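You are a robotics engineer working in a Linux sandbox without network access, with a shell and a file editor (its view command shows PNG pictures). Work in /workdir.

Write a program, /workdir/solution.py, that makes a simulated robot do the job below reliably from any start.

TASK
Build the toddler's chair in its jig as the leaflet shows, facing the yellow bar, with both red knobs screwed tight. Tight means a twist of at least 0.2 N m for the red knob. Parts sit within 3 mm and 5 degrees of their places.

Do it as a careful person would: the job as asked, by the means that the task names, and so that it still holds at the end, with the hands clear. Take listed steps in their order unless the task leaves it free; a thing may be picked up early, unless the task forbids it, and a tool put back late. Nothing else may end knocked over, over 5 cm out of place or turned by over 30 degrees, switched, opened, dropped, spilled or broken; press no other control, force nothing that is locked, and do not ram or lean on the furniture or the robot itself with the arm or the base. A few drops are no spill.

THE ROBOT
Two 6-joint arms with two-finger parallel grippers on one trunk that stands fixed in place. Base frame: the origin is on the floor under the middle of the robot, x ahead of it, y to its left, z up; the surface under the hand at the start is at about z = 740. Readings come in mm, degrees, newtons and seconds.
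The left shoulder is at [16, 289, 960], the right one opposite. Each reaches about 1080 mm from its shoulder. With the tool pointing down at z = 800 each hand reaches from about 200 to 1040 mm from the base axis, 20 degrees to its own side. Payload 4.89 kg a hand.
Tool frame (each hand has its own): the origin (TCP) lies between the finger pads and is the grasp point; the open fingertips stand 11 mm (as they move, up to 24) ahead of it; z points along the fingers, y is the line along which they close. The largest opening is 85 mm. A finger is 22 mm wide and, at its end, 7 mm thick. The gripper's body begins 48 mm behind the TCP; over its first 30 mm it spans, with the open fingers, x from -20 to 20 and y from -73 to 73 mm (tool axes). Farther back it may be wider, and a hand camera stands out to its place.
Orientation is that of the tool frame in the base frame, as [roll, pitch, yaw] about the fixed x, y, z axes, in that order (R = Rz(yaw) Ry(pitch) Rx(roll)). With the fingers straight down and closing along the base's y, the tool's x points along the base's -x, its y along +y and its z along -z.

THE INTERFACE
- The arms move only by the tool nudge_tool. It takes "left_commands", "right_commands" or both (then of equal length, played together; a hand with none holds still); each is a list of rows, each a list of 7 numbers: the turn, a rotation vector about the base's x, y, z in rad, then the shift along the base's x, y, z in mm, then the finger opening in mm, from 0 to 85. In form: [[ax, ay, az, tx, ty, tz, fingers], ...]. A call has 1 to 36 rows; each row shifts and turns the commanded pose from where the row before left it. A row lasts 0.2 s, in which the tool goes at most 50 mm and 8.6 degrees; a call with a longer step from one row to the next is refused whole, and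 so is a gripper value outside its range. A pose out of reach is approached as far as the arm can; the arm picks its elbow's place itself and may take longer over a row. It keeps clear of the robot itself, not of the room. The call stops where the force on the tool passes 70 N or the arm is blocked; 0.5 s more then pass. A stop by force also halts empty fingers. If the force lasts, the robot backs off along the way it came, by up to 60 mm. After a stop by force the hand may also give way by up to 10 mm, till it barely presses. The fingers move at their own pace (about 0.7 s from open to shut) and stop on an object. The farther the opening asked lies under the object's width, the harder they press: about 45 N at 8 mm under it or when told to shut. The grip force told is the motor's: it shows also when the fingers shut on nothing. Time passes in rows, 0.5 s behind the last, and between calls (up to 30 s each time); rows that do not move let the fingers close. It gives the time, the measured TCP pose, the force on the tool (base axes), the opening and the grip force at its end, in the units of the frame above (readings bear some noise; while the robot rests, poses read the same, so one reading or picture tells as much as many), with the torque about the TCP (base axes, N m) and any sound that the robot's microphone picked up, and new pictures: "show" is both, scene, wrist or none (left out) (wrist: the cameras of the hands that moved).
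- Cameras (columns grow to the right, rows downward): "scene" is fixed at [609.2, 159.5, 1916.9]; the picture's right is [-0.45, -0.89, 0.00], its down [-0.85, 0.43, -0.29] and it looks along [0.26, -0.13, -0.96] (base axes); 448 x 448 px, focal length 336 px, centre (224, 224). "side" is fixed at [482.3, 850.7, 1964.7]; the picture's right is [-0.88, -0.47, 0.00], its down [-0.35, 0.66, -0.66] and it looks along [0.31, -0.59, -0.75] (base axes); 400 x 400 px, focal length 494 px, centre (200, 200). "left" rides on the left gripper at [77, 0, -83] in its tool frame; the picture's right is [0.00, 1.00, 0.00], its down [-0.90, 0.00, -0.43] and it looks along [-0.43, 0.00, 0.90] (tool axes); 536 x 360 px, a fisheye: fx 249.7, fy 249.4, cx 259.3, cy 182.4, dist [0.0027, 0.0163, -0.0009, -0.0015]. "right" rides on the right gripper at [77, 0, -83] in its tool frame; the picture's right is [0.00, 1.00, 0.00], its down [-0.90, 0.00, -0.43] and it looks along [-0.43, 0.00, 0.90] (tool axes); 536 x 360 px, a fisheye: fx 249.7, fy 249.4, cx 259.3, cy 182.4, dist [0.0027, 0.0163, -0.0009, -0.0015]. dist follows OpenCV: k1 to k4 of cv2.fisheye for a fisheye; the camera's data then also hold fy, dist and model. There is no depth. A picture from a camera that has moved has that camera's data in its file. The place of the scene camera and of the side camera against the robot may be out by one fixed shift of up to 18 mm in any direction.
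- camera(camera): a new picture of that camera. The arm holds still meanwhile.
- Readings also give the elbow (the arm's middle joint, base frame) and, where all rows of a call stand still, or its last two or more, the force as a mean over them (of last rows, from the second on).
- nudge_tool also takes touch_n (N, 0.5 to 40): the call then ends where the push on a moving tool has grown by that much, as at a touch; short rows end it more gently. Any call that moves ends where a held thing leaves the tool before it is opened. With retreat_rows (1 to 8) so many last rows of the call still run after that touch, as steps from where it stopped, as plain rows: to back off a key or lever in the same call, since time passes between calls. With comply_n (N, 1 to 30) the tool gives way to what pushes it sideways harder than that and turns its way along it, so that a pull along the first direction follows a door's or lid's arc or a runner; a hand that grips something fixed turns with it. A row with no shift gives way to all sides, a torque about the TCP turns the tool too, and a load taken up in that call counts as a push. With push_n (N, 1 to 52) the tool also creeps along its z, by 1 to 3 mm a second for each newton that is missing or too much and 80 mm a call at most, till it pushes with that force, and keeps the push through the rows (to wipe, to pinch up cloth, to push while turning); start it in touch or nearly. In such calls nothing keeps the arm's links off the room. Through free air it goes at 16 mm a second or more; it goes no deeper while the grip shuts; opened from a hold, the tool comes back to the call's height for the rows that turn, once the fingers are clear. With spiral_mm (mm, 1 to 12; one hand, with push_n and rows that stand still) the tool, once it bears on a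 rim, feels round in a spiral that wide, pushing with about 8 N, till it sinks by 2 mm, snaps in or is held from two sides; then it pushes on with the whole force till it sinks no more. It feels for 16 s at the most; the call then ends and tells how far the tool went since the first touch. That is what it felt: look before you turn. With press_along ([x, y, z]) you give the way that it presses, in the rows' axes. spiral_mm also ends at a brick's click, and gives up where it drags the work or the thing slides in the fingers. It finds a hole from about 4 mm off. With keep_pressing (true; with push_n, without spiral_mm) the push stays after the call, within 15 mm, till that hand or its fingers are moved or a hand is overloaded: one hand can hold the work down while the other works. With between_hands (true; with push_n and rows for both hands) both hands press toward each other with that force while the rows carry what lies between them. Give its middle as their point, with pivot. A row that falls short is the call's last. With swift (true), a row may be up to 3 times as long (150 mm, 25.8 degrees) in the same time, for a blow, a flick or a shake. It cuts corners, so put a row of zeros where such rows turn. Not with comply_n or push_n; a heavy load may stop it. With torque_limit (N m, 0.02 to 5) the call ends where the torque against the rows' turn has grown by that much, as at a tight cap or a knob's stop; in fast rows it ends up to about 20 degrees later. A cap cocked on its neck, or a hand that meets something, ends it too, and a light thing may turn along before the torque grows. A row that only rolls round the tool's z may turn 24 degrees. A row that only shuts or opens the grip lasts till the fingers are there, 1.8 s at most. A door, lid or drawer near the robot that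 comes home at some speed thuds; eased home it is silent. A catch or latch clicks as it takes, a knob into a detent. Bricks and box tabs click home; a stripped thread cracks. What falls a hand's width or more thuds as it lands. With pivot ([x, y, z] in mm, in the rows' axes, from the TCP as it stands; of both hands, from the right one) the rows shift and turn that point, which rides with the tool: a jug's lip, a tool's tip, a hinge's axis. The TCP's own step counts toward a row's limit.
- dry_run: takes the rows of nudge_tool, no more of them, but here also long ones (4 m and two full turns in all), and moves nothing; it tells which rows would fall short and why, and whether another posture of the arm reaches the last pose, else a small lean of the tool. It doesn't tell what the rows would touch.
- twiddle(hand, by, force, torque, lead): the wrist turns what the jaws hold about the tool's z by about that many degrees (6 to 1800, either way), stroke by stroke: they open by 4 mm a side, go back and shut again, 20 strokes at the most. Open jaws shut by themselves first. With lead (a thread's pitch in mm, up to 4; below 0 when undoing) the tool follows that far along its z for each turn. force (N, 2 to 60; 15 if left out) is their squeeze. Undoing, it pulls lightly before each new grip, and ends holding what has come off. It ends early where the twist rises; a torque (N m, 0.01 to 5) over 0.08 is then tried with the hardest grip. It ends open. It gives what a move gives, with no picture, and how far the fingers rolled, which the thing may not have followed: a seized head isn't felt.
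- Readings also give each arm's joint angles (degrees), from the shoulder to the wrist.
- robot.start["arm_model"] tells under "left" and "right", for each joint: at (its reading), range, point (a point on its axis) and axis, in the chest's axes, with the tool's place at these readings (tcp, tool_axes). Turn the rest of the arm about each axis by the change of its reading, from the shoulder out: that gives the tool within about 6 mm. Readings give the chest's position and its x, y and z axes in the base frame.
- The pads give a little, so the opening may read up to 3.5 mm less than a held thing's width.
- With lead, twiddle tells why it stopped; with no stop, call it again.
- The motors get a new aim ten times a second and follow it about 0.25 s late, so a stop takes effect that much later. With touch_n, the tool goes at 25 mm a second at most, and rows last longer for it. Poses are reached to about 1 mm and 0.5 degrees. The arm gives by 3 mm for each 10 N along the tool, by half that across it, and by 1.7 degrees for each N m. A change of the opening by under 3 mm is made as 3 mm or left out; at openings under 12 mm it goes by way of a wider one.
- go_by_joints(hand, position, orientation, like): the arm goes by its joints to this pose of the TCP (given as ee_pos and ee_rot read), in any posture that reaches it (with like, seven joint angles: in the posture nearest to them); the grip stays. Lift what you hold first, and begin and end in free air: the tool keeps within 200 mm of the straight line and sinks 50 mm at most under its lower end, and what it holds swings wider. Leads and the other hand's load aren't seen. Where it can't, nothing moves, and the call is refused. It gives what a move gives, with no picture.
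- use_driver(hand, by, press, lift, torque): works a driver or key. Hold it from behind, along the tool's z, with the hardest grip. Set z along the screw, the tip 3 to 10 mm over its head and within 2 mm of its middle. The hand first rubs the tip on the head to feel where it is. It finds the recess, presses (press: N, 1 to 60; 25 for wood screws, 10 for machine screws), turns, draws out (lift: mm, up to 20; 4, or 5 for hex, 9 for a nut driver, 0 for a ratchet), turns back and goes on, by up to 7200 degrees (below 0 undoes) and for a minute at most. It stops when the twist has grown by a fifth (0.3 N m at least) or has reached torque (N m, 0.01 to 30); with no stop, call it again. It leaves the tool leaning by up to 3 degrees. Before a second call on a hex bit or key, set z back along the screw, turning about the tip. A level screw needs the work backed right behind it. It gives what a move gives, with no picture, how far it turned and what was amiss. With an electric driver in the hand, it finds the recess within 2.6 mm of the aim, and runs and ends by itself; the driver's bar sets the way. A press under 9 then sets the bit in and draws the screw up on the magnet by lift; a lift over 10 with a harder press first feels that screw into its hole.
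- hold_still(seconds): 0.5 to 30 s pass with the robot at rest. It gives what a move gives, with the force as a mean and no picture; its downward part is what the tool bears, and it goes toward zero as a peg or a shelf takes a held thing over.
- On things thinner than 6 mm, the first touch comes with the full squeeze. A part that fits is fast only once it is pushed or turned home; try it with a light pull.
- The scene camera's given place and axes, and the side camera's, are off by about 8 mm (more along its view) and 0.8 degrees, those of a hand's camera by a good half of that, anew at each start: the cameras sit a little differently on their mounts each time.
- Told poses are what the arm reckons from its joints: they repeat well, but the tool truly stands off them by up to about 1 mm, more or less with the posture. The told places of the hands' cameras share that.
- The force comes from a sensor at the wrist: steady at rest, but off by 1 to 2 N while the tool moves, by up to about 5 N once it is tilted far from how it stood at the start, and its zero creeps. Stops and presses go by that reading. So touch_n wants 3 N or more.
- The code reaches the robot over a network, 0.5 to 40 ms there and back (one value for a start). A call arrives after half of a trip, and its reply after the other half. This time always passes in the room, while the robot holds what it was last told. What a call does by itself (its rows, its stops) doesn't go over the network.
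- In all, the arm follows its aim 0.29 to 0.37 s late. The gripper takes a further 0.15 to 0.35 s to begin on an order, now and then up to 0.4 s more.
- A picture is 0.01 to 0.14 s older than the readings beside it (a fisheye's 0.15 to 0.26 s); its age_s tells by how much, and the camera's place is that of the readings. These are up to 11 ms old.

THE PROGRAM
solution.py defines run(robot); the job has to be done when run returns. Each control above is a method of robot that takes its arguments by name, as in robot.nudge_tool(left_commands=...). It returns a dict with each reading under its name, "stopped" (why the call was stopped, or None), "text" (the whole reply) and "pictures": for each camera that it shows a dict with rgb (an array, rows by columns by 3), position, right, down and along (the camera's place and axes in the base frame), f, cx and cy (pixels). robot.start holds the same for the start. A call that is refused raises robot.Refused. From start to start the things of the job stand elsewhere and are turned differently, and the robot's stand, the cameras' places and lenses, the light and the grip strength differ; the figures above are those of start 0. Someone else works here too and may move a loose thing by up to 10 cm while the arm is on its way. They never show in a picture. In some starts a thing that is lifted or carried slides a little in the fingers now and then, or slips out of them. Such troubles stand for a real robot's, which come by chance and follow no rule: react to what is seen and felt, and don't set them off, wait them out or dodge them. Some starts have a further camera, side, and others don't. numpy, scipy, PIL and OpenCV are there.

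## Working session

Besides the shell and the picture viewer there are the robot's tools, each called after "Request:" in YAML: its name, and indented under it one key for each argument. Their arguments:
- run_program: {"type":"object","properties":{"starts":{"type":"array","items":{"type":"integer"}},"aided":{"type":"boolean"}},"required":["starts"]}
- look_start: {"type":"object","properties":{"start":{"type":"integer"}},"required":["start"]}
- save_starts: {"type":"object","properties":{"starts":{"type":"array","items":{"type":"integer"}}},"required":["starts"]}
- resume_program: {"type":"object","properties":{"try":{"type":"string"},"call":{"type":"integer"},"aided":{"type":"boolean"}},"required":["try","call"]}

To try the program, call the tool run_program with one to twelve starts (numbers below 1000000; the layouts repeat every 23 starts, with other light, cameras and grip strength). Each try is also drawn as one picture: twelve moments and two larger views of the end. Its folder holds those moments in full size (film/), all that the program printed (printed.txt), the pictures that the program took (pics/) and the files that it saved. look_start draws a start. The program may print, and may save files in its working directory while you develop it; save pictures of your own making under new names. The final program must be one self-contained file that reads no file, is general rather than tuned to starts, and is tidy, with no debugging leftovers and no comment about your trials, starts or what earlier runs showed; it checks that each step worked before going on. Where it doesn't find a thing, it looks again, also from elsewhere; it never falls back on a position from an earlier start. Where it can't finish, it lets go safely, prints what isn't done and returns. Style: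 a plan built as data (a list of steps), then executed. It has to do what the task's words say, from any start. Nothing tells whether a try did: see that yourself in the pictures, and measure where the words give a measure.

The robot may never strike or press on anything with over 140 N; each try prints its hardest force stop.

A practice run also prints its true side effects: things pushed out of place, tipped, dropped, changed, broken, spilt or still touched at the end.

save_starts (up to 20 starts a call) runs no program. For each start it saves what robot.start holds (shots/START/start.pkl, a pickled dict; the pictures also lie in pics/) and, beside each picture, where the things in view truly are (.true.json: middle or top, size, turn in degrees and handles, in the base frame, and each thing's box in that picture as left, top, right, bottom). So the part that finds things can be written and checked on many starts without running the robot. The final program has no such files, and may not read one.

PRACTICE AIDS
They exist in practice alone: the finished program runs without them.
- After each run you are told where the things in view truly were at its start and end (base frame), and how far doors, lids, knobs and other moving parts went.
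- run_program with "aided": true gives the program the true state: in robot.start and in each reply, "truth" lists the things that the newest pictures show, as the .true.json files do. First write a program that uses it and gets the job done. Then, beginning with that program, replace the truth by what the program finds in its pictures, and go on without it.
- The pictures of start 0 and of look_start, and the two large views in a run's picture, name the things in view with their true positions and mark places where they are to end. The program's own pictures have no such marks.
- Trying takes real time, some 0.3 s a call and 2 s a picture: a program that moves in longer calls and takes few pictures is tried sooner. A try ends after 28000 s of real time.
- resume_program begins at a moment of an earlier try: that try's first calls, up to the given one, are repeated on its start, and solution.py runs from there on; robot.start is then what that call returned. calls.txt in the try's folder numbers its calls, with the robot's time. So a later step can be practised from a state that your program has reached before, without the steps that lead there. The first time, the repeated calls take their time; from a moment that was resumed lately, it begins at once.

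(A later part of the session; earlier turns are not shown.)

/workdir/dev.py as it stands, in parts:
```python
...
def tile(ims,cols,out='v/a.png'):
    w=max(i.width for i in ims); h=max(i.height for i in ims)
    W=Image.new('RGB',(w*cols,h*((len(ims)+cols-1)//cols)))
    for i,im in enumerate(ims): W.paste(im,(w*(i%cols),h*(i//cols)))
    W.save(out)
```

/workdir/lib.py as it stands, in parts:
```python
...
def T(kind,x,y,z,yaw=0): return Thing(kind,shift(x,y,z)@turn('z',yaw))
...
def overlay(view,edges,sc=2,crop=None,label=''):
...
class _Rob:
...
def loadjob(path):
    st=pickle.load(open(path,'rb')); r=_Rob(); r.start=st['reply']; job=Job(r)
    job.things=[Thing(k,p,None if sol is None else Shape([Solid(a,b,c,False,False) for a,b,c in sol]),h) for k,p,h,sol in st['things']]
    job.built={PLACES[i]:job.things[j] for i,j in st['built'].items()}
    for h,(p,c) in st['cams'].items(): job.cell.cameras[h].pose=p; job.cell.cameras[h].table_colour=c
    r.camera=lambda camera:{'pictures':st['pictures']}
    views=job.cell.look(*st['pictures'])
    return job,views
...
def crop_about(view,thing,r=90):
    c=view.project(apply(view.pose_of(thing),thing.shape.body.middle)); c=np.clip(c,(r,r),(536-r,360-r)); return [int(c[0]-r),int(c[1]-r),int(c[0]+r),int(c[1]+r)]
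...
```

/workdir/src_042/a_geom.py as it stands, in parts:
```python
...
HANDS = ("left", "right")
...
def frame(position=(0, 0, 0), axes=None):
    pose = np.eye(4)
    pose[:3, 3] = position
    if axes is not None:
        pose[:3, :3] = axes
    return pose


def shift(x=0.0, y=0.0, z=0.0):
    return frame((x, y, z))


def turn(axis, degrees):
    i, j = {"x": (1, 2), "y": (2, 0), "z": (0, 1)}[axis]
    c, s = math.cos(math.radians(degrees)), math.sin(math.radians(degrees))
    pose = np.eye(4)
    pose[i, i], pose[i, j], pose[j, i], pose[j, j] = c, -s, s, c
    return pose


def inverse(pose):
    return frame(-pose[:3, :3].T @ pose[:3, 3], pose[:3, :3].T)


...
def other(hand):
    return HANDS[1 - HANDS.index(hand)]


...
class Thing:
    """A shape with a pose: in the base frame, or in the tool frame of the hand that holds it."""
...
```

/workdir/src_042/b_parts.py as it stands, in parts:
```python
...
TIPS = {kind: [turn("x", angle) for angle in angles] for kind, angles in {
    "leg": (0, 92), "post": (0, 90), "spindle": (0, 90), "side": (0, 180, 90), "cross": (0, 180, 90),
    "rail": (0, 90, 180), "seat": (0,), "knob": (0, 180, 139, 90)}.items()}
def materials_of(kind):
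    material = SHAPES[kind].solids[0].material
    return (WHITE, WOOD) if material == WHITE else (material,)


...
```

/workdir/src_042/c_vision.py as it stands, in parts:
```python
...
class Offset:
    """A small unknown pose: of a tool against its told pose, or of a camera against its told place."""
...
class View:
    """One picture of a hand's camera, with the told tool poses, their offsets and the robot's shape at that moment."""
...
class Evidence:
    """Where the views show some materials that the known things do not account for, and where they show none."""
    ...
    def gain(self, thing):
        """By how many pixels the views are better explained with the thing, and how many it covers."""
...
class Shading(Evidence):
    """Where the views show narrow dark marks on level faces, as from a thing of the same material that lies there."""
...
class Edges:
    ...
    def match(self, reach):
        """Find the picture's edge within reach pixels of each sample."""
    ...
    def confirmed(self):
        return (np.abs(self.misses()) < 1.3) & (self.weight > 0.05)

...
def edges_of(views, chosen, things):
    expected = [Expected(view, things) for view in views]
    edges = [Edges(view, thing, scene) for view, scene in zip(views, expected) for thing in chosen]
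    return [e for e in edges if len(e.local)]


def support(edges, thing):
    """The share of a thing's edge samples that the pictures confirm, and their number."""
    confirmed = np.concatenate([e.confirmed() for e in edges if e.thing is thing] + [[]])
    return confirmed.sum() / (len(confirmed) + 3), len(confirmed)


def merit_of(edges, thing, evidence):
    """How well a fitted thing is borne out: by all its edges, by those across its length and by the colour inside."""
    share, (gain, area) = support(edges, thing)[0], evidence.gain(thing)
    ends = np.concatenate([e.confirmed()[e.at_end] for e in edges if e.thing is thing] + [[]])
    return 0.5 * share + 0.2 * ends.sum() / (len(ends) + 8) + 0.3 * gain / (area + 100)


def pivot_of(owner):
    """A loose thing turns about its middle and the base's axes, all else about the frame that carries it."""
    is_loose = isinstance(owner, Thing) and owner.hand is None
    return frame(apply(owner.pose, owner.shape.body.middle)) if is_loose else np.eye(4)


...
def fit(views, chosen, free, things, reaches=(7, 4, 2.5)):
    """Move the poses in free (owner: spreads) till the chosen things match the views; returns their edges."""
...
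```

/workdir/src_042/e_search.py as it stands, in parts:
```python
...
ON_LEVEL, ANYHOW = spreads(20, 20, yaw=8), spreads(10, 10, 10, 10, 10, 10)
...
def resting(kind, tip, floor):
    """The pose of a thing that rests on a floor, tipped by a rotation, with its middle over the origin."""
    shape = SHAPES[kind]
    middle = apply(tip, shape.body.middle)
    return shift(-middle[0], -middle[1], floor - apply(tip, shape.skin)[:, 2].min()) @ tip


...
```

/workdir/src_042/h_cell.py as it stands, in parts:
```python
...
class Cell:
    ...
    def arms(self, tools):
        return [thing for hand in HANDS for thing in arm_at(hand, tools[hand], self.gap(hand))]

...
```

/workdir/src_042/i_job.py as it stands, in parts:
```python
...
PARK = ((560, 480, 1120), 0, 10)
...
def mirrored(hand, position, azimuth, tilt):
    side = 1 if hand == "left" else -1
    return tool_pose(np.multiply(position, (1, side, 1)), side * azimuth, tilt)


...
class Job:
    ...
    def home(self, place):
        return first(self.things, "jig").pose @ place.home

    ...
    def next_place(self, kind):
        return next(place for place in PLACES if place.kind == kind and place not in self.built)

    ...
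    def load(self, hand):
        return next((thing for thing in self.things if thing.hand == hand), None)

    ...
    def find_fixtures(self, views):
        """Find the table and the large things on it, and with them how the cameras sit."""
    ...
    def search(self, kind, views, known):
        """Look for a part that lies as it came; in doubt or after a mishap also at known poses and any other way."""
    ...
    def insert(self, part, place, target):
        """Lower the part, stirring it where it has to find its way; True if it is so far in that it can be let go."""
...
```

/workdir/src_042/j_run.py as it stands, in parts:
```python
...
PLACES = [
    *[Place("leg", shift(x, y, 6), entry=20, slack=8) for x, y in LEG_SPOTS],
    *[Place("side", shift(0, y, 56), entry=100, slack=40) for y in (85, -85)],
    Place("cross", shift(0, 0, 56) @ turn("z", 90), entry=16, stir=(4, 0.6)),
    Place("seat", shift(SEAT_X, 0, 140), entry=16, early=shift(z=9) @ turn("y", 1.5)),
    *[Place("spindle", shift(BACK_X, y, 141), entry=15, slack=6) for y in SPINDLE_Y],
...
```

```bash
cd /workdir && cat lib.py | head -70; cat src/e_search.py; cat runs/043_start525/pics/345_right.json | head -c 900; ls runs/043_start525/pics | grep png | sort -n | tr '\n' ' ' | sed 's/.png//g; s/_left/l/g; s/_right/r/g'
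```

```text
import glob,pickle,time
for _f in sorted(glob.glob('/workdir/src/[a-y]_*.py')): exec(compile(open(_f).read(),_f,'exec'))
from PIL import Image, ImageDraw
from dev import tile
import scn
def true_scene(s,tr=None): return scn.true_scene(globals(),s,tr)
def mkview(pic,cam,state,cams,offsets=None):
    tools={h:frame(state[h+'_ee_pos'],Rotation.from_euler('xyz',state[h+'_ee_rot'],degrees=True).as_matrix()) for h in HANDS}
    robot=[Thing('robot',np.eye(4),gripper_shape(round(max(0,state[h+'_finger_gap']))),h) for h in HANDS]+[Thing('robot',np.eye(4),Postures(h,tools[h]).shape()) for h in HANDS]
    return View(pic,cam,cams[cam],tools,offsets or {h:Offset() for h in HANDS},robot)
def loadview(path,cams):
    r=pickle.load(open(path,'rb')); cam=list(r['pictures'])[0]
    return mkview(r['pictures'][cam],cam,r['state'],cams)
def survey(s,run='017'):
    cams={h:Camera() for h in HANDS}
    views=[mkview(*list(r['pictures'].items())[0][::-1],r['state'],cams) for r in pickle.load(open(f'runs/{run}_start{s}/survey.pkl','rb'))]
    return cams,views
def T(kind,x,y,z,yaw=0): return Thing(kind,shift(x,y,z)@turn('z',yaw))
def pstr(P): return '%s rpy%s'%(P[:3,3].round(2),Rotation.from_matrix(P[:3,:3]).as_euler('xyz',degrees=True).round(2))
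def overlay(view,edges,sc=2,crop=None,label=''):
    im=Image.fromarray(np.asarray(view.picture['rgb'])); im=im.resize((int(im.width*sc),int(im.height*sc)),Image.BICUBIC); d=ImageDraw.Draw(im)
    for e in edges:
        if e.view is not view or not len(e.local): continue
        px=(view.project(e.points())+0.5)*sc; m=e.misses()
        for p,mi,w in zip(px,m,e.weight):
            c=(0,0,255) if w<0.05 else (0,255,0) if abs(mi)<0.6 else (255,140,0) if abs(mi)<1.3 else (255,0,0)
            d.rectangle([p[0]-1,p[1]-1,p[0],p[1]],fill=c)
    if crop: im=im.crop([c*sc for c in crop])
    im=im.rotate(180)
    ImageDraw.Draw(im).text((4,4),label,fill=(255,0,255))
    return im
np.set_printoptions(suppress=True,linewidth=170,precision=2)
class _Rob:
    class Refused(Exception): pass
def loadjob(path):
    st=pickle.load(open(path,'rb')); r=_Rob(); r.start=st['reply']; job=Job(r)
    job.things=[Thing(k,p,None if sol is None else Shape([Solid(a,b,c,False,False) for a,b,c in sol]),h) for k,p,h,sol in st['things']]
    job.built={PLACES[i]:job.things[j] for i,j in st['built'].items()}
    for h,(p,c) in st['cams'].items(): job.cell.cameras[h].pose=p; job.cell.cameras[h].table_colour=c
    r.camera=lambda camera:{'pictures':st['pictures']}
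    views=job.cell.look(*st['pictures'])
    return job,views
def loadsurvey(run,last):
    """job and the (up to) ten survey views that end with look number last"""
    fs=sorted(f for f in glob.glob(f'runs/{run}/look*.pkl') if int(f[-8:-4])<=last)[-10:]
    job,_=loadjob(fs[-1]); views=[]
    for f in fs:
        st=pickle.load(open(f,'rb')); job.cell.reply=st['reply']; job.cell.robot.camera=lambda camera:{'pictures':st['pictures']}
        views+=job.cell.look(*st['pictures'])
    return job,views
def crop_about(view,thing,r=90):
    c=view.project(apply(view.pose_of(thing),thing.shape.body.middle)); c=np.clip(c,(r,r),(536-r,360-r)); return [int(c[0]-r),int(c[1]-r),int(c[0]+r),int(c[1]+r)]
def show(views,thing,things,cols=5):
    E=edges_of(views,[thing],things if thing in things else things+[thing])
    for e in E: e.match(2.5)
    tile([overlay(v,E,1.7,crop_about(v,thing)) for v in views],cols)


# ---------------------------------------------------------------------------
# Search: where does a thing lie?
# ---------------------------------------------------------------------------

CELL, VOXEL, FARTHEST = 3.0, 7.0, 1170.0
LEVEL = np.stack(np.meshgrid(np.arange(480, 1230, CELL), np.arange(-780, 780, CELL), [0.0]), -1)[:, :, 0]
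SPACE = np.moveaxis(np.mgrid[500:1200:VOXEL, -700:700:VOXEL, TABLE_Z + 1:TABLE_Z + 300:VOXEL], 0, -1)
QUARTER_TURNS = np.array([frame(axes=axes) for axes in Rotation.create_group("O").as_matrix()])
ON_LEVEL, ANYHOW = spreads(20, 20, yaw=8), spreads(10, 10, 10, 10, 10, 10)


def table_colour(views):
    """The colour of the least reddish large area on the table's level."""
    spots = LEVEL[60:-60:4, 50:-40:4] + TABLE_Z * UP
    colours = np.vstack([sample(v.colour, v.project(spots))[v.covers(v.project(spots))] for v in views])
    return np.median(colours[colours[:, 0] < np.percentile(colours[:, 0], 5) + 0.5], 0)


def table_top(views):
    """The table, as far as its colour reaches to the front and to the sides."""
    pixels = [view.project(LEVEL + TABLE_Z * UP) for view in views]
    ayes = sum(view.looks_like(p, TABLE) * view.covers(p) for view, p in zip(views, pixels))
    votes = sum(1.0 * view.covers(p) for view, p in zip(views, pixels))
    area = cv2.morphologyEx(np.uint8(ayes > 0.55 * votes + 0.2), cv2.MORPH_OPEN, np.ones((7, 7)))
    labels, stats = cv2.connectedComponentsWithStats(area)[1:3]
    x, y, _ = LEVEL[np.isin(labels, 1 + np.flatnonzero(stats[1:, cv2.CC_STAT_AREA] > 2500))].T
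    front, sides = np.percentile(x, 0.5) - 2, np.percentile(y, (0.3, 99.7))
    top = box((front, front + 700), sides, (TABLE_Z - 40, TABLE_Z), TABLE, False)
    return Thing("table", np.eye(4), Shape([top]))


def resting(kind, tip, floor):
    """The pose of a thing that rests on a floor, tipped by a rotation, with its middle over the origin."""
    shape = SHAPES[kind]
    middle = apply(tip, shape.body.middle)
    return shift(-middle[0], -middle[1], floor - apply(tip, shape.skin)[:, 2].min()) @ tip


def placings(kind, rest, evidence, count):
    """The likeliest poses of a resting thing, from how its cross-section matches the evidence on a level."""
    shape = SHAPES[kind]
    heights = apply(rest, shape.skin)[:, 2]
    z = heights.min() + (np.ptp(heights) / 2 if np.ptp(heights) < 50 else 2)
    ayes, votes = evidence.at(LEVEL + z * UP)
    looks, seen = ayes / (votes + 0.1), votes / (votes + 0.1)
    steps = math.ceil((shape.body.radius + 28) / CELL)
    reach = CELL * np.arange(-steps, steps + 1)
    spots = np.stack(np.meshgrid(reach, reach, [z]), -1).reshape(-1, 3)
    yaws = np.arange(0, 360 / SYMMETRY.get(kind, 1) if lean(rest) < 1 else 360, 30 if kind == "knob" else 4)
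    scores = []
    for yaw in yaws:
        gaps = Solids([(Thing(kind, rest), turn("z", yaw) @ rest)]).distances(spots).min(0).reshape(len(reach), -1)
        inside, ring = gaps < 1, np.abs(gaps - 10 - 0.6 * (z - heights.min())) < 6
        scores.append(cv2.filter2D(looks - 0.3 * seen, -1, inside / inside.sum(), borderType=cv2.BORDER_CONSTANT)
                      - cv2.filter2D(looks, -1, 0.7 * ring / ring.sum(), borderType=cv2.BORDER_CONSTANT))
    scores, poses = np.array(scores), []
    while len(poses) < count and scores.max() > 0.08:
        k, row, column = np.unravel_index(scores.argmax(), scores.shape)
        poses.append(frame(LEVEL[row, column]) @ turn("z", yaws[k]) @ rest)
        alike = np.minimum(np.abs(yaws - yaws[k]), yaws[-1] - np.abs(yaws - yaws[k])) < 30
        scores[alike, max(row - 12, 0):row + 13, max(column - 12, 0):column + 13] = 0
    return poses


def tumbled(kind, evidence, count=2):
    """The likeliest poses of a thing that may lie anyhow, bred to fill the room that the evidence leaves for it."""
    shape, rng, found = SHAPES[kind], np.random.default_rng(0), []
    ayes, votes = evidence.at(SPACE.reshape(len(SPACE), -1, 3))
    field = ((ayes - 0.6 * votes) / (votes + 0.7)).reshape(SPACE.shape[:3])
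    middle = frame(shape.body.middle)
    core = shape.core[:120] - shape.body.middle

    def scores(poses):
        return map_coordinates(field, ((placed(poses, core) - SPACE[0, 0, 0]) / VOXEL).T, order=1, cval=-0.5).mean(0)

    while count and (field > 0.15).any():
        poses = twist(np.c_[rng.choice(SPACE[field > 0.15], 8000), rng.normal(0, 2, (8000, 3))])
        for scale in np.geomspace(1, 0.04, 16):
            poses = poses[np.argsort(-scores(poses))[:150]]
            steps = rng.normal(0, scale * rng.random((1500, 6)) * spreads(40, 40, 40, 40, 40, 40))
            poses = np.vstack([poses, np.repeat(poses, 10, 0) @ twist(steps)])
        turned = poses[0] @ QUARTER_TURNS
        best = scores(turned).max()
        found += list(turned[scores(turned) > min(0.5 * best, best - 0.1)] @ inverse(middle))
        near = np.linalg.norm(SPACE - poses[0, :3, 3], axis=3) < shape.body.radius
        field[near], count = np.minimum(field[near], 0), count - 1
    return distinct(kind, found)


def distinct(kind, poses):
    kept = []
    for pose in poses:
        if all(max(misplacement(kind, pose, known)) > 20 for known in kept):
            kept.append(pose)
    return kept


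def lookalikes(part):
    """The poses in which a part would look much the same from afar."""
    middle, size = frame(part.shape.body.middle), np.ptp(part.shape.skin, axis=0)
    turns = QUARTER_TURNS[np.abs(np.abs(QUARTER_TURNS[:, :3, :3]) @ size - size).max(1) < 25]
    if part.kind == "knob":
        turns = [*turns, *turn("x", 45) @ turns, *turn("y", 45) @ turns, *turn("z", 45) @ turns]
    return distinct(part.kind, [part.pose, *(part.pose @ middle @ turns @ inverse(middle))])


def knob_rests(knob, things):
    """The poses in which a knob can rest on what is under it."""
    middle = pivot_of(knob)[:3, 3] + 8 * UP
    floor = max(TABLE_Z, middle[2] - Solids([(thing, thing.pose) for thing in things]).cast(middle, -UP[None])[0][0])
    poses = [shift(*middle[:2]) @ turn("z", yaw) @ resting("knob", tip, floor)
             for tip in TIPS["knob"] for yaw in range(0, 360, 30)]
    return distinct("knob", [*poses[::12], *poses])


def find(kind, poses, spread, views, things, evidence, also_free=None):
    """The thing that the views bear out best after fitting it from each of the poses, or None; and how well they do.

    The poses in also_free (owner: spreads) are fitted along with it.
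    """
    also_free = also_free or {}
    before = {owner: owner.pose for owner in also_free}
    best = (0.0, None, before)
    for pose in poses:
        thing = Thing(kind, pose)
        edges = fit(views, [thing], {thing: spread, **also_free}, things + [thing], (16, 10, 6, 4, 2.5))
        (share, count), merit = support(edges, thing), merit_of(edges, thing, evidence)
        if merit > best[0] and share > 0.4 and count > 15 and (kind not in KIT or pivot_of(thing)[0, 3] < FARTHEST):
            best = (merit, thing, {owner: owner.pose for owner in also_free})
        for owner in also_free:
            owner.pose = before[owner]
    for owner in also_free:
        owner.pose = best[2][owner]
    return best[1], best[0]
{"position": [786.2, -168.5, 1167.8], "right": [-0.6417, 0.767, 0.0007], "down": [0.6232, 0.5207, 0.5835], "along": [0.4471, 0.3748, -0.8121], "f": 249.7, "cx": 259.3, "cy": 182.4, "fy": 249.4, "dist": [0.0027, 0.0163, -0.0009, -0.0015], "model": "fisheye", "age_s": 0.2}000l 000r 000_scene 000_side 006l 009l 011l 014l 016l 020r 023r 025r 028r 030r 037l 040l 053l 059l 061l 070l 071r 076l 077r 081l 082r 087l 090l 099l 100r 105l 106r 109l 110r 115l 117l 126l 127r 131l 132r 135l 136r 142r 145r 153l 154r 158l 159r 162l 163r 170l 173l 182l 183r 189l 190r 193l 194r 200r 203r 212l 213r 218l 219r 222l 223r 230l 232l 242l 243r 248l 249r 252l 253r 257l 259l 276l 277r 281l 282r 285l 286r 292r 294r 306l 308l 310l 312l 314l 317r 319r 321r 323r 325r 329l 331l 333l 335l 337l 340r 343r 345r 347r 349r 353r 356r 365l 366r 370l 371r 374l 375r 379r 381r 390l 391r 395l 396r 400l 401r 407l 409l 411l 413l 415l 418r 420r 423r 425r 427r 430l 432l 434l 436l 438l 441r 444r 446r 448r 450r 454l 456l 458l 460l 462l 466r 468r 470r 472r 474r 477l 479l 481l 483l 485l 488r 491r 493r 495r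 497r 501l 503l 505l 507l 509l 512r 514r 517r 519r 521r 524l 526l 528l 533l 535l 537l 539l 541l 544r 546r 548r 550r 552r 555l 557l 560l 563l 565l 567l 570l 572l 575r 577r 579r 581r 583r 587l 590l 592l 594l 596l 599r 601r 603r 605r 607r 610l 612l 614l 
```

```bash
cd /workdir && sed -n '/^class View/,/^def edge_samples/p' src/c_vision.py | head -120
```

```text
class View:
    """One picture of a hand's camera, with the told tool poses, their offsets and the robot's shape at that moment."""

    def __init__(self, picture, hand, camera, tools, offsets, robot):
        self.picture, self.hand, self.camera = picture, hand, camera
        self.tools, self.offsets, self.robot = tools, offsets, robot
        axes = np.array([picture["right"], picture["down"], picture["along"]], float).T
        self.mount = inverse(tools[hand]) @ frame(picture["position"], Rotation.from_matrix(axes).as_matrix())
        self.light = cv2.GaussianBlur((np.asarray(picture["rgb"], np.float32) / 255) ** 2.2, (0, 0), 0.6)
        red, green, blue = np.log(self.light + 0.004).transpose(2, 0, 1)
        self.colour = np.dstack([red - green, blue - green, green])

    def likeness(self):
        """How much each pixel looks like each material."""
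        colour = self.colour - self.camera.table_colour
        burnt = self.light[..., 1] > 0.97
        colour[burnt, 1] = np.minimum(colour[burnt, 1], -0.04)
        likeness = np.ones(colour.shape[:2] + (UNKNOWN + 1,), np.float32)
        for material, ranges in LOOKS.items():
            low, high = np.array(ranges, np.float32).T
            beyond = np.maximum(np.maximum(low - colour, colour - high), 0) / np.float32(LOOK_SLACK)
            likeness[..., material] = np.exp(-dot(beyond, beyond))
        return likeness

    def imagined(self, tools, offsets, robot):
        """The same camera with the arms elsewhere, to foresee what it would show."""
        view = copy.copy(self)
        view.tools, view.offsets, view.robot = tools, offsets, robot
        return view

    def tool(self, hand):
        return np.eye(4) if hand is None else self.tools[hand] @ self.offsets[hand].pose

    def eye(self):
        return self.tool(self.hand) @ self.mount @ self.camera.pose

    def pose_of(self, thing):
        return self.tool(thing.hand) @ thing.pose

    def bend(self, angle):
        return angle * np.polyval([*self.picture["dist"][::-1], 1.0], np.minimum(angle, 1.5) ** 2)

    def project(self, points):
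        p, local = self.picture, apply(inverse(self.eye()), points)
        radius = np.hypot(local[..., 0], local[..., 1]) + 1e-9
        scale = self.bend(np.arctan2(radius, local[..., 2])) / radius
        return local[..., :2] * scale[..., None] * (p["f"], p["fy"]) + (p["cx"], p["cy"])

    def rays(self, pixels):
        p, angles = self.picture, np.linspace(0, 1.5, 150)
        flat = (pixels - (p["cx"], p["cy"])) / (p["f"], p["fy"])
        angle = np.interp(np.linalg.norm(flat, axis=-1), self.bend(angles), angles)[..., None]
        return np.concatenate([np.sin(angle) * unit(flat), np.cos(angle)], -1) @ self.eye()[:3, :3].T

    def covers(self, pixels, margin=4):
        (height, width), x, y = self.light.shape[:2], pixels[..., 0], pixels[..., 1]
        in_circle = np.hypot(x - self.picture["cx"], y - self.picture["cy"]) < 1.04 * self.picture["f"] - margin
        return in_circle & (x >= margin) & (y >= margin) & (x < width - 1 - margin) & (y < height - 1 - margin)

    def looks_like(self, pixels, material):
        height, width = self.light.shape[:2]
        x, y = np.clip(pixels[..., 0] + 0.5, 0, width - 1), np.clip(pixels[..., 1] + 0.5, 0, height - 1)
        return self.likeness[y.astype(int), x.astype(int), material]


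def sample(image, pixels):
    """The image at a two-dimensional array of pixels."""
    return cv2.remap(image, np.asarray(pixels, np.float32), None, cv2.INTER_LINEAR, borderMode=cv2.BORDER_REPLICATE)


class Expected:
    """What a view should show, given the things that are known."""

    def __init__(self, view, things):
        self.things = list(things) + view.robot
        posed = [(thing, view.pose_of(thing)) for thing in self.things]
        self.solids, self.holes = Solids(posed), Solids(posed, holes=True)
        self.eye = view.eye()[:3, 3]

    def along(self, rays):
        """Distance, index of the thing, material and shade that each ray meets."""
        distance, index, facing = self.solids.cast(self.eye, rays)
        owner = np.where(index < 0, -1, self.solids.owner[index])
        material = np.where(index < 0, UNKNOWN, self.solids.material[index])
        points = self.eye + rays * (np.minimum(distance, 1e5)[:, None] + 0.05)
        for thing in np.intersect1d(owner, self.holes.owner):
            which = np.flatnonzero(owner == thing)
            material[which[self.holes.distances(points[which], self.holes.owner == thing).min(0) < 0]] = HOLE
        return distance, owner, material, np.select([material == HOLE, material == RED], [-2.0, 0.0], facing)


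class Evidence:
    """Where the views show some materials that the known things do not account for, and where they show none."""

    def __init__(self, views, things, materials, step=3):
        self.materials, self.step, self.maps = materials, step, []
        for view in views:
            height, width = view.light.shape[:2]
            pixels = np.stack(np.meshgrid(np.arange(0, width, step), np.arange(0, height, step)), -1)
            rays = view.rays(pixels).reshape(-1, 3)
            depth, _, known, shade = (a.reshape(pixels.shape[:2]) for a in Expected(view, things).along(rays))
            telling, looks = self.judge(view, pixels, known, shade)
            depth = np.float32(np.where(telling & view.covers(pixels), depth, 0))
            self.maps.append((view, rays, cv2.erode(depth, np.ones((3, 3))), looks))

    def judge(self, view, pixels, known, _):
        """Which pixels can tell anything, and how much each speaks for a thing."""
        looks = np.max([view.looks_like(pixels, material) for material in self.materials], 0)
        return np.isin(known, without(LOOKS, *self.materials)), looks * (1 - view.looks_like(pixels, known))

    def at(self, points):
        """For a table of points: the weight of the views that speak for each, and of all that see it."""
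        ayes, votes = np.zeros((2, *points.shape[:2]), np.float32)
        for view, _, depth, looks in self.maps:
            pixels, away = view.project(points) / self.step, np.linalg.norm(points - view.eye()[:3, 3], axis=2)
            weight = (sample(depth, pixels) > 0.96 * away) * np.minimum(400 / away, 2) ** 2
            ayes += weight * sample(looks, pixels)
            votes += weight
        return ayes, votes
```

```bash
cd /workdir && sed -n '/^class Shading/,/^def merit_of/p;/^def merit_of/,/^$/p' src/c_vision.py | head -60; sed -n '/    def gain/,/^class/p' src/c_vision.py; cat > t/o525.py <<'E'
from lib import *
import json,sys
RUN='043_start525'
_j,_v=loadjob(sorted(glob.glob('runs/041_start404/look*.pkl'))[0]); MOUNT=_v[0].mount
def pic(f):
    p=json.load(open(f[:-4]+'.json')); p['rgb']=np.array(Image.open(f).convert('RGB')); return p
FILES={int(f.split('/')[-1].split('_')[0]):f for f in glob.glob(f'runs/{RUN}/pics/*_left.png')+glob.glob(f'runs/{RUN}/pics/*_right.png')}
def views_of(job,a,b):
    out=[]
    for n in sorted(FILES):
        if a<=n<=b:
            f=FILES[n]; hand='left' if 'left' in f else 'right'; p=pic(f)
            eye=frame(p['position'],Rotation.from_matrix(np.array([p['right'],p['down'],p['along']]).T).as_matrix())
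            tools={hand:eye@inverse(MOUNT),other(hand):mirrored(other(hand),*PARK)}
            v=View(p,hand,job.cell.cameras[hand],tools,{h:Offset() for h in HANDS},job.cell.arms(tools)); job.cell.last_views[hand]=v; out.append(v)
    return out
def base():
    r=_Rob(); r.start=dict(_j.cell.reply)
    for h in HANDS:
        P=mirrored(h,*PARK); r.start[h+'_ee_pos']=P[:3,3]; r.start[h+'_ee_rot']=Rotation.from_matrix(P[:3,:3]).as_euler('xyz',degrees=True); r.start[h+'_finger_gap']=85
    job=Job(r); job.find_fixtures(views_of(job,6,30)); job.surveys=2
    job.things=[t for t in job.things if t.kind not in('leg','seat')]
    for p in PLACES[:8]: job.built[p]=Thing(p.kind,job.home(p)); job.things.append(job.built[p])
    job.things+=[T('rail',626,168,740,90),T('knob',866,-278,762),T('knob',800,-282,762)]
    return job
def late(job):
    job.things=[t for t in job.things if t.kind!='spindle']
    for p in PLACES[8:11]:
        if job.home(p)[1,3]>130: job.built[p]=Thing(p.kind,job.home(p)); job.things.append(job.built[p])
if __name__=='__main__':
    job=base(); print([(t.kind,t.pose[:3,3].round()) for t in job.things if t.kind=='spindle'])
    job.things.remove(max((t for t in job.things if t.kind=='spindle'),key=lambda t:t.pose[1,3]))
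    import lib
    _find=find
    def find2(kind,poses,*a):
        r=_find(kind,poses,*a); print('   find',len(poses),'%.2f'%r[1],r[0] and (pivot_of(r[0])[:3,3].round(),r[0].pose[:3,2].round(2))); return r
    lib.find=find2
    for a,b in ((306,325),(329,349),(407,427),(430,450),(501,521)):
        if a==407: late(job)
        V=views_of(job,a,b); t=time.time(); r=job.search('spindle',V,[job.home(job.next_place('spindle'))]); print(a,len(V),r and pivot_of(r)[:3,3].round(),'%.0fs'%(time.time()-t))
E
./py t/o525.py
```

```text
class Shading(Evidence):
    """Where the views show narrow dark marks on level faces, as from a thing of the same material that lies there."""

    def judge(self, view, pixels, known, shade):
        marks = cv2.morphologyEx(np.log(view.light[..., 2] + 0.004), cv2.MORPH_BLACKHAT, np.ones((23, 23)))
        return np.isin(known, self.materials) & (shade > 0.9), np.clip(sample(marks, pixels) / 0.2 - 0.3, 0, 1)


class Edges:
    """Samples of those edges of a thing that a view should show clearly, and where the picture has them."""

    def __init__(self, view, thing, expected):
        self.view, self.thing = view, thing
        pose, eye, focal = view.pose_of(thing), expected.eye, view.picture["f"]
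        spacing = 4 * max(np.linalg.norm(apply(pose, thing.shape.body.middle) - eye), 110) / focal
        local, tangents = thing.shape.edge_samples(apply(inverse(pose), eye), min(spacing, 8.0))
        keep = view.covers(view.project(apply(pose, local)))
        local, tangents = local[keep], tangents[keep] @ pose[:3, :3].T
        points = apply(pose, local)
        distance, rays = np.linalg.norm(points - eye, axis=1), unit(points - eye)
        across = unit(np.cross(rays, tangents))
        probes = unit(rays + np.array([-1.2, 1.2, -3.2, 3.2])[:, None, None] / focal * across).reshape(-1, 3)
        far, owner, material, shade = (a.reshape(4, -1) for a in expected.along(probes))
        own, slack = owner[:2] == expected.things.index(thing), 5 + 5 * distance / focal
        on_hole = (material[:2] == HOLE).any(0)
        by_shade = (material[0] == material[1]) | on_hole
        keep = (far[:2] > distance - slack).all(0) & (own & (far[:2] < distance + slack)).any(0)
        keep &= ((material[:2] == material[2:]) & (np.abs(shade[:2] - shade[2:]) < 0.5)).all(0)
        keep &= (material != ROBOT).all(0) & (own.all(0) | ~on_hole)
        keep &= ~by_shade | (np.abs(shade[1] - shade[0]) > 0.5)
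        self.local, self.materials, self.on_hole = local[keep], material[:2, keep], on_hole[keep]
        self.brighter = np.where(by_shade, np.sign(shade[1] - shade[0]), 0)[keep]
        self.at_end = np.abs(tangents[keep] @ pose[:3, :3] @ thing.shape.axis) < 0.5
        self.is_crease = (own.all(0) & (material[0] == material[1]))[keep]
        self.found = view.project(points[keep])
        self.weight = np.where(by_shade | (material[:2] == UNKNOWN).any(0), 0.06, 0.3)[keep]
        way = unit(view.project(points[keep] + 0.1 * tangents[keep]) - self.found)
        self.normal = np.c_[-way[:, 1], way[:, 0]]
        self.normal *= np.sign(dot(view.project(points[keep] + 0.1 * across[keep]) - self.found, self.normal))[:, None]

    def points(self):
        return apply(self.view.pose_of(self.thing), self.local)

    def merit(self, pixels):
        """How much the picture looks like each sample's edge at these pixels (places by samples)."""
        before, behind = pixels - 2.3 * self.normal, pixels + 2.3 * self.normal
        change = np.sqrt(sample(self.view.light, behind)) - np.sqrt(sample(self.view.light, before))
        contrast = np.where(self.brighter == 0, np.linalg.norm(change, axis=-1), 0.58 * self.brighter * change.sum(-1))
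        merit = np.sqrt(np.clip(contrast / 0.25, 0, 1))
        for side, material in zip((-self.normal, self.normal), self.materials):
            merit *= 0.12 + 0.88 * np.maximum(*(self.view.looks_like(pixels + k * side, material) for k in (2.3, 3.7)))
        return merit

    def match(self, reach):
        """Find the picture's edge within reach pixels of each sample."""
        pixels = self.view.project(self.points())
        offsets = np.arange(-reach - 1.5, reach + 1.51, 0.5)
        lines = pixels + offsets[:, None, None] * self.normal
        profile = sum(sample(self.view.light, lines + k * self.normal[:, ::-1] * (1, -1)) for k in (-1, 0, 1))
        rise, offsets = np.linalg.norm(profile[4:] - profile[:-4], axis=2), offsets[3:-3]
    def gain(self, thing):
        """By how many pixels the views are better explained with the thing, and how many it covers."""
        covered = []
        for view, rays, depth, looks in self.maps:
            distance = Solids([(thing, view.pose_of(thing))]).cast(view.eye()[:3, 3], rays)[0]
            covered += list(looks.ravel()[distance < depth.ravel()])
        return (2 * sum(covered) - len(covered)) * self.step ** 2, len(covered) * self.step ** 2


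class Shading(Evidence):Traceback (most recent call last):
  File "/workdir/t/o525.py", line 31, in <module>
    job=base(); print([(t.kind,t.pose[:3,3].round()) for t in job.things if t.kind=='spindle'])
  File "/workdir/t/o525.py", line 18, in base
    r=_Rob(); r.start=dict(_j.cell.reply)
      ^^^^
NameError: name '_Rob' is not defined
```

```bash
cd /workdir && sed -i 's/^import json,sys/import json,sys\nfrom lib import _Rob/' t/o525.py && ./py t/o525.py; sed -n '/^def support/,/^def relocate/p' src/c_vision.py
```

```text
[('spindle', array([ 915., -155.,  747.])), ('spindle', array([ 915., -217.,  747.])), ('spindle', array([ 915., -279.,  747.]))]
   find 4 0.81 (array([ 916., -156.,  830.]), array([0., 0., 1.]))
   find 21 0.96 (array([ 916., -155.,  838.]), array([ 0.,  0., -1.]))
306 10 [ 916. -155.  838.] 15s
   find 4 0.83 (array([ 916., -155.,  830.]), array([0., 0., 1.]))
   find 21 0.93 (array([ 915., -155.,  838.]), array([-0., -0.,  1.]))
329 10 [ 915. -155.  838.] 16s
   find 4 0.00 None
   find 19 0.31 (array([806., 119., 900.]), array([ 0.89,  0.45, -0.  ]))
407 10 None 16s
   find 4 0.00 None
   find 21 0.43 (array([801., 124., 887.]), array([ 0.83,  0.53, -0.19]))
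430 10 None 15s
   find 4 0.00 None
   find 18 0.58 (array([902., 198., 971.]), array([-0.,  0.,  1.]))
501 10 [902. 198. 971.] 14s
def support(edges, thing):
    """The share of a thing's edge samples that the pictures confirm, and their number."""
    confirmed = np.concatenate([e.confirmed() for e in edges if e.thing is thing] + [[]])
    return confirmed.sum() / (len(confirmed) + 3), len(confirmed)


def merit_of(edges, thing, evidence):
    """How well a fitted thing is borne out: by all its edges, by those across its length and by the colour inside."""
    share, (gain, area) = support(edges, thing)[0], evidence.gain(thing)
    ends = np.concatenate([e.confirmed()[e.at_end] for e in edges if e.thing is thing] + [[]])
    return 0.5 * share + 0.2 * ends.sum() / (len(ends) + 8) + 0.3 * gain / (area + 100)


def pivot_of(owner):
    """A loose thing turns about its middle and the base's axes, all else about the frame that carries it."""
    is_loose = isinstance(owner, Thing) and owner.hand is None
    return frame(apply(owner.pose, owner.shape.body.middle)) if is_loose else np.eye(4)


def spreads(x=0.0, y=0.0, z=0.0, roll=0.0, pitch=0.0, yaw=0.0):
    """How far a pose may be off along and about its pivot's axes; zero holds it fixed."""
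    return np.array([x, y, z, *np.radians([roll, pitch, yaw])])


def slopes(points, directions, movers, free):
    """How far the points move along the directions for each spread of the free poses."""
    jacobian = np.zeros((len(points), len(free), 6))
    for owner, pivot, sign in movers:
        if owner in free:
            own = sign * directions @ pivot[:3, :3]
            turning = np.cross(apply(inverse(pivot), points), own)
            jacobian[:, list(free).index(owner)] += np.c_[own, turning] * free[owner]
    return jacobian.reshape(len(points), -1)


def equations(edges, free, tolerance):
    """The normal equations for the free poses; misses over tolerance pixels count little."""
    system, pull = np.eye(6 * len(free)), np.zeros(6 * len(free))
    for e in edges:
        points = e.points()
        nudged = e.view.project(points + 0.02 * np.vstack([np.zeros(3), np.eye(3)])[:, None])
        jacobian = slopes(points, dot(nudged[1:] - nudged[0], e.normal).T / 0.02, e.movers(), free)
        miss = dot(nudged[0] - e.found, e.normal)
        weight = e.weight / (1 + (miss / tolerance) ** 2) ** 2
        system += jacobian.T @ (weight[:, None] * jacobian)
        pull -= jacobian.T @ (weight * miss)
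    return system, pull


def fit(views, chosen, free, things, reaches=(7, 4, 2.5)):
    """Move the poses in free (owner: spreads) till the chosen things match the views; returns their edges."""
    spent, edges = np.zeros(6 * len(free)), []
    for reach in reaches:
        edges = edges_of(views, chosen, things)
        for e in edges:
            e.match(reach)
        for scale in (0.6, 0.35, 0.2):
            system, pull = equations(edges, free, max(0.9, scale * reach))
            steps = np.linalg.solve(system, pull - spent)
            spent += steps
            for owner, step in zip(free, steps.reshape(-1, 6)):
                pivot = pivot_of(owner)
                owner.pose = pivot @ twist(step * free[owner]) @ inverse(pivot) @ owner.pose
    return edges


def doubt(edges, part, free):
    """How far off a fit to these edges would still leave the held part, in mm."""
    view = edges[0].view
    points = np.repeat(apply(view.pose_of(part), part.shape.body.centres), 3, 0)
    movers = [(part, view.tool(part.hand), 1), (view.offsets[part.hand], view.tools[part.hand], 1)]
    jacobian = slopes(points, np.resize(np.diag([1, 1, 0.2]), points.shape), movers, free)
    return math.sqrt(3 * np.mean(dot(jacobian @ np.linalg.inv(equations(edges, free, 1.0)[0]), jacobian)))


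def placed(poses, points):
    return points @ poses[:, :3, :3].transpose(0, 2, 1) + poses[:, None, :3, 3]


def stepped(thing, steps):
    """The poses of a thing after steps (shift and rotation vector about its pivot)."""
    pivot = pivot_of(thing)
    return pivot @ twist(steps) @ inverse(pivot) @ thing.pose


def sweep(views, thing, things, evidence, steps):
    """The poses after those steps that suit the edges best and that cover the evidence best."""
    poses = stepped(thing, steps)
    held = views[0].tool(thing.hand) @ poses
    merits = np.zeros(len(steps))
    for e in edges_of(views, [thing], things):
        pixels = e.view.project(placed(held, e.local))
        merits += (e.merit(pixels) * e.view.covers(pixels)).sum(1)
    ayes, votes = evidence.at(placed(held, thing.shape.core))
    return poses[merits.argmax()], poses[(2 * ayes - votes).sum(1).argmax()]


def relocate(views, thing, things, spread, steps):
```

```bash
cd /workdir && sed -i 's/job.things.remove(max((t for/job.things.remove(min((t for/' t/o525.py && cat > t/o525b.py <<'E'
import sys; sys.path.insert(0,'t')
from o525 import *
job=base(); job.things.remove(min((t for t in job.things if t.kind=='spindle'),key=lambda t:t.pose[1,3]))
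true=shift(801.7,122,0)@turn('z',30)@resting('spindle',TIPS['spindle'][1],896); print(true[:3,2])
if abs(true[:3,2]@(0.87,0.5,0))<0.9: true=shift(801.7,122,0)@turn('z',-60)@resting('spindle',TIPS['spindle'][1],896)
ims=[]
for a,b in ((306,325),(329,349),(407,427),(430,450),(501,521),(524,528),(555,557),(610,614)):
    if a==407: late(job)
    V=views_of(job,a,b); ev=Evidence(V,job.things,materials_of('spindle')); sh=Shading(V,job.things,materials_of('spindle'),2)
    for sp in (ON_LEVEL,ANYHOW):
        t=Thing('spindle',true); E=fit(V,[t],{t:sp},job.things+[t],(16,10,6,4,2.5))
        ends=np.concatenate([e.confirmed()[e.at_end] for e in E]+[[]])
        print(a,'share %.2f/%d'%support(E,t),'ends %d/%d'%(ends.sum(),len(ends)),'gain',np.round(ev.gain(t)),'shade',np.round(sh.gain(t)),'merit %.2f'%merit_of(E,t,ev),pivot_of(t)[:3,3].round(),t.pose[:3,2].round(2))
    if a in(407,524):
        t=Thing('spindle',true); E=edges_of(V,[t],job.things+[t]); [e.match(2.5) for e in E]; ims+=[overlay(v,E,1.7,crop_about(v,t)) for v in (V if a>500 else V[2:9])]
tile(ims,5)
E
./py t/o525b.py; sed -n '/    def match/,/^def support/p' src/c_vision.py
```

```text
[ 0.5  -0.87  0.  ]
306 share 0.32/403 ends 46/73 gain [0 0] shade [ 8740. 11160.] merit 0.27 [800. 125. 905.] [-0.84 -0.55  0.  ]
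306 share 0.59/361 ends 28/40 gain [0 0] shade [7373. 8512.] merit 0.41 [804. 124. 895.] [-0.86 -0.5   0.03]
329 share 0.36/435 ends 37/75 gain [0 0] shade [ 8417. 11856.] merit 0.27 [799. 125. 905.] [-0.83 -0.55  0.  ]
329 share 0.44/427 ends 43/59 gain [0 0] shade [ 8886. 10600.] merit 0.35 [803. 123. 898.] [-0.85 -0.52  0.06]
407 share 0.43/432 ends 46/71 gain [0 0] shade [ 9776. 10452.] merit 0.33 [803. 121. 905.] [-0.87 -0.5   0.  ]
407 share 0.41/441 ends 36/57 gain [0 0] shade [8351. 9136.] merit 0.31 [805. 119. 899.] [-0.89 -0.46  0.06]
430 share 0.37/428 ends 47/73 gain [0 0] shade [10551. 11608.] merit 0.30 [803. 121. 905.] [-0.86 -0.5   0.  ]
430 share 0.56/238 ends 38/49 gain [0 0] shade [4110. 4716.] merit 0.41 [802. 123. 890.] [-0.84 -0.52  0.16]
501 share 0.48/394 ends 49/68 gain [0 0] shade [ 9802. 10856.] merit 0.37 [803. 121. 905.] [-0.86 -0.5   0.  ]
501 share 0.65/263 ends 48/56 gain [0 0] shade [4537. 5428.] merit 0.48 [802. 124. 892.] [-0.84 -0.52  0.15]
524 share 0.39/296 ends 18/52 gain [0 0] shade [  320. 13612.] merit 0.26 [805. 118. 905.] [-0.89 -0.46  0.  ]
524 share 0.47/289 ends 19/48 gain [0 0] shade [ 1550. 13520.] merit 0.30 [803. 121. 903.] [-0.86 -0.51 -0.  ]
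555 share 0.47/211 ends 22/47 gain [0 0] shade [4503. 7348.] merit 0.31 [806. 117. 905.] [-0.88 -0.48  0.  ]
555 share 0.57/211 ends 15/44 gain [0 0] shade [4911. 7332.] merit 0.34 [806. 119. 904.] [-0.87 -0.49 -0.02]
610 share 0.37/255 ends 32/51 gain [0 0] shade [ 1950. 13844.] merit 0.29 [802. 124. 905.] [-0.85 -0.53  0.  ]
610 share 0.48/273 ends 35/48 gain [0 0] shade [ 3501. 13288.] merit 0.37 [805. 123. 903.] [-0.87 -0.5  -0.05]
    def match(self, reach):
        """Find the picture's edge within reach pixels of each sample."""
        pixels = self.view.project(self.points())
        offsets = np.arange(-reach - 1.5, reach + 1.51, 0.5)
        lines = pixels + offsets[:, None, None] * self.normal
        profile = sum(sample(self.view.light, lines + k * self.normal[:, ::-1] * (1, -1)) for k in (-1, 0, 1))
        rise, offsets = np.linalg.norm(profile[4:] - profile[:-4], axis=2), offsets[3:-3]
        before, here, behind = rise[:-2], rise[1:-1], rise[2:]
        merit = np.where((here >= before) & (here > behind), self.merit(lines[3:-3]), 0)
        best = (merit * np.exp(-0.5 * (offsets[:, None] / reach) ** 2)).argmax(0), np.arange(len(pixels))
        summit = np.clip((before - behind) / np.minimum(before - 2 * here + behind, -1e-6), -1, 1)[best]
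        self.found = pixels + (offsets[best[0]] + 0.25 * summit)[:, None] * self.normal
        self.weight = np.clip((merit[best] - 0.2) / 0.5, 0, 1) * np.where(self.is_crease, 0.5, 1.0)

    def misses(self):
        return dot(self.view.project(self.points()) - self.found, self.normal)

    def confirmed(self):
        return (np.abs(self.misses()) < 1.3) & (self.weight > 0.05)

    def movers(self):
        """What moves these samples in the picture: (owner, its pivot in the base frame, sign)."""
        view, thing = self.view, self.thing
        movers = [(thing, view.tool(thing.hand) @ pivot_of(thing), 1),
                  (view.camera, view.tool(view.hand) @ view.mount, -1),
                  (view.offsets[view.hand], view.tools[view.hand], -1)]
        return movers + ([(view.offsets[thing.hand], view.tools[thing.hand], 1)] if thing.hand else [])


def edges_of(views, chosen, things):
    expected = [Expected(view, things) for view in views]
    edges = [Edges(view, thing, scene) for view, scene in zip(views, expected) for thing in chosen]
    return [e for e in edges if len(e.local)]


def support(edges, thing):
```

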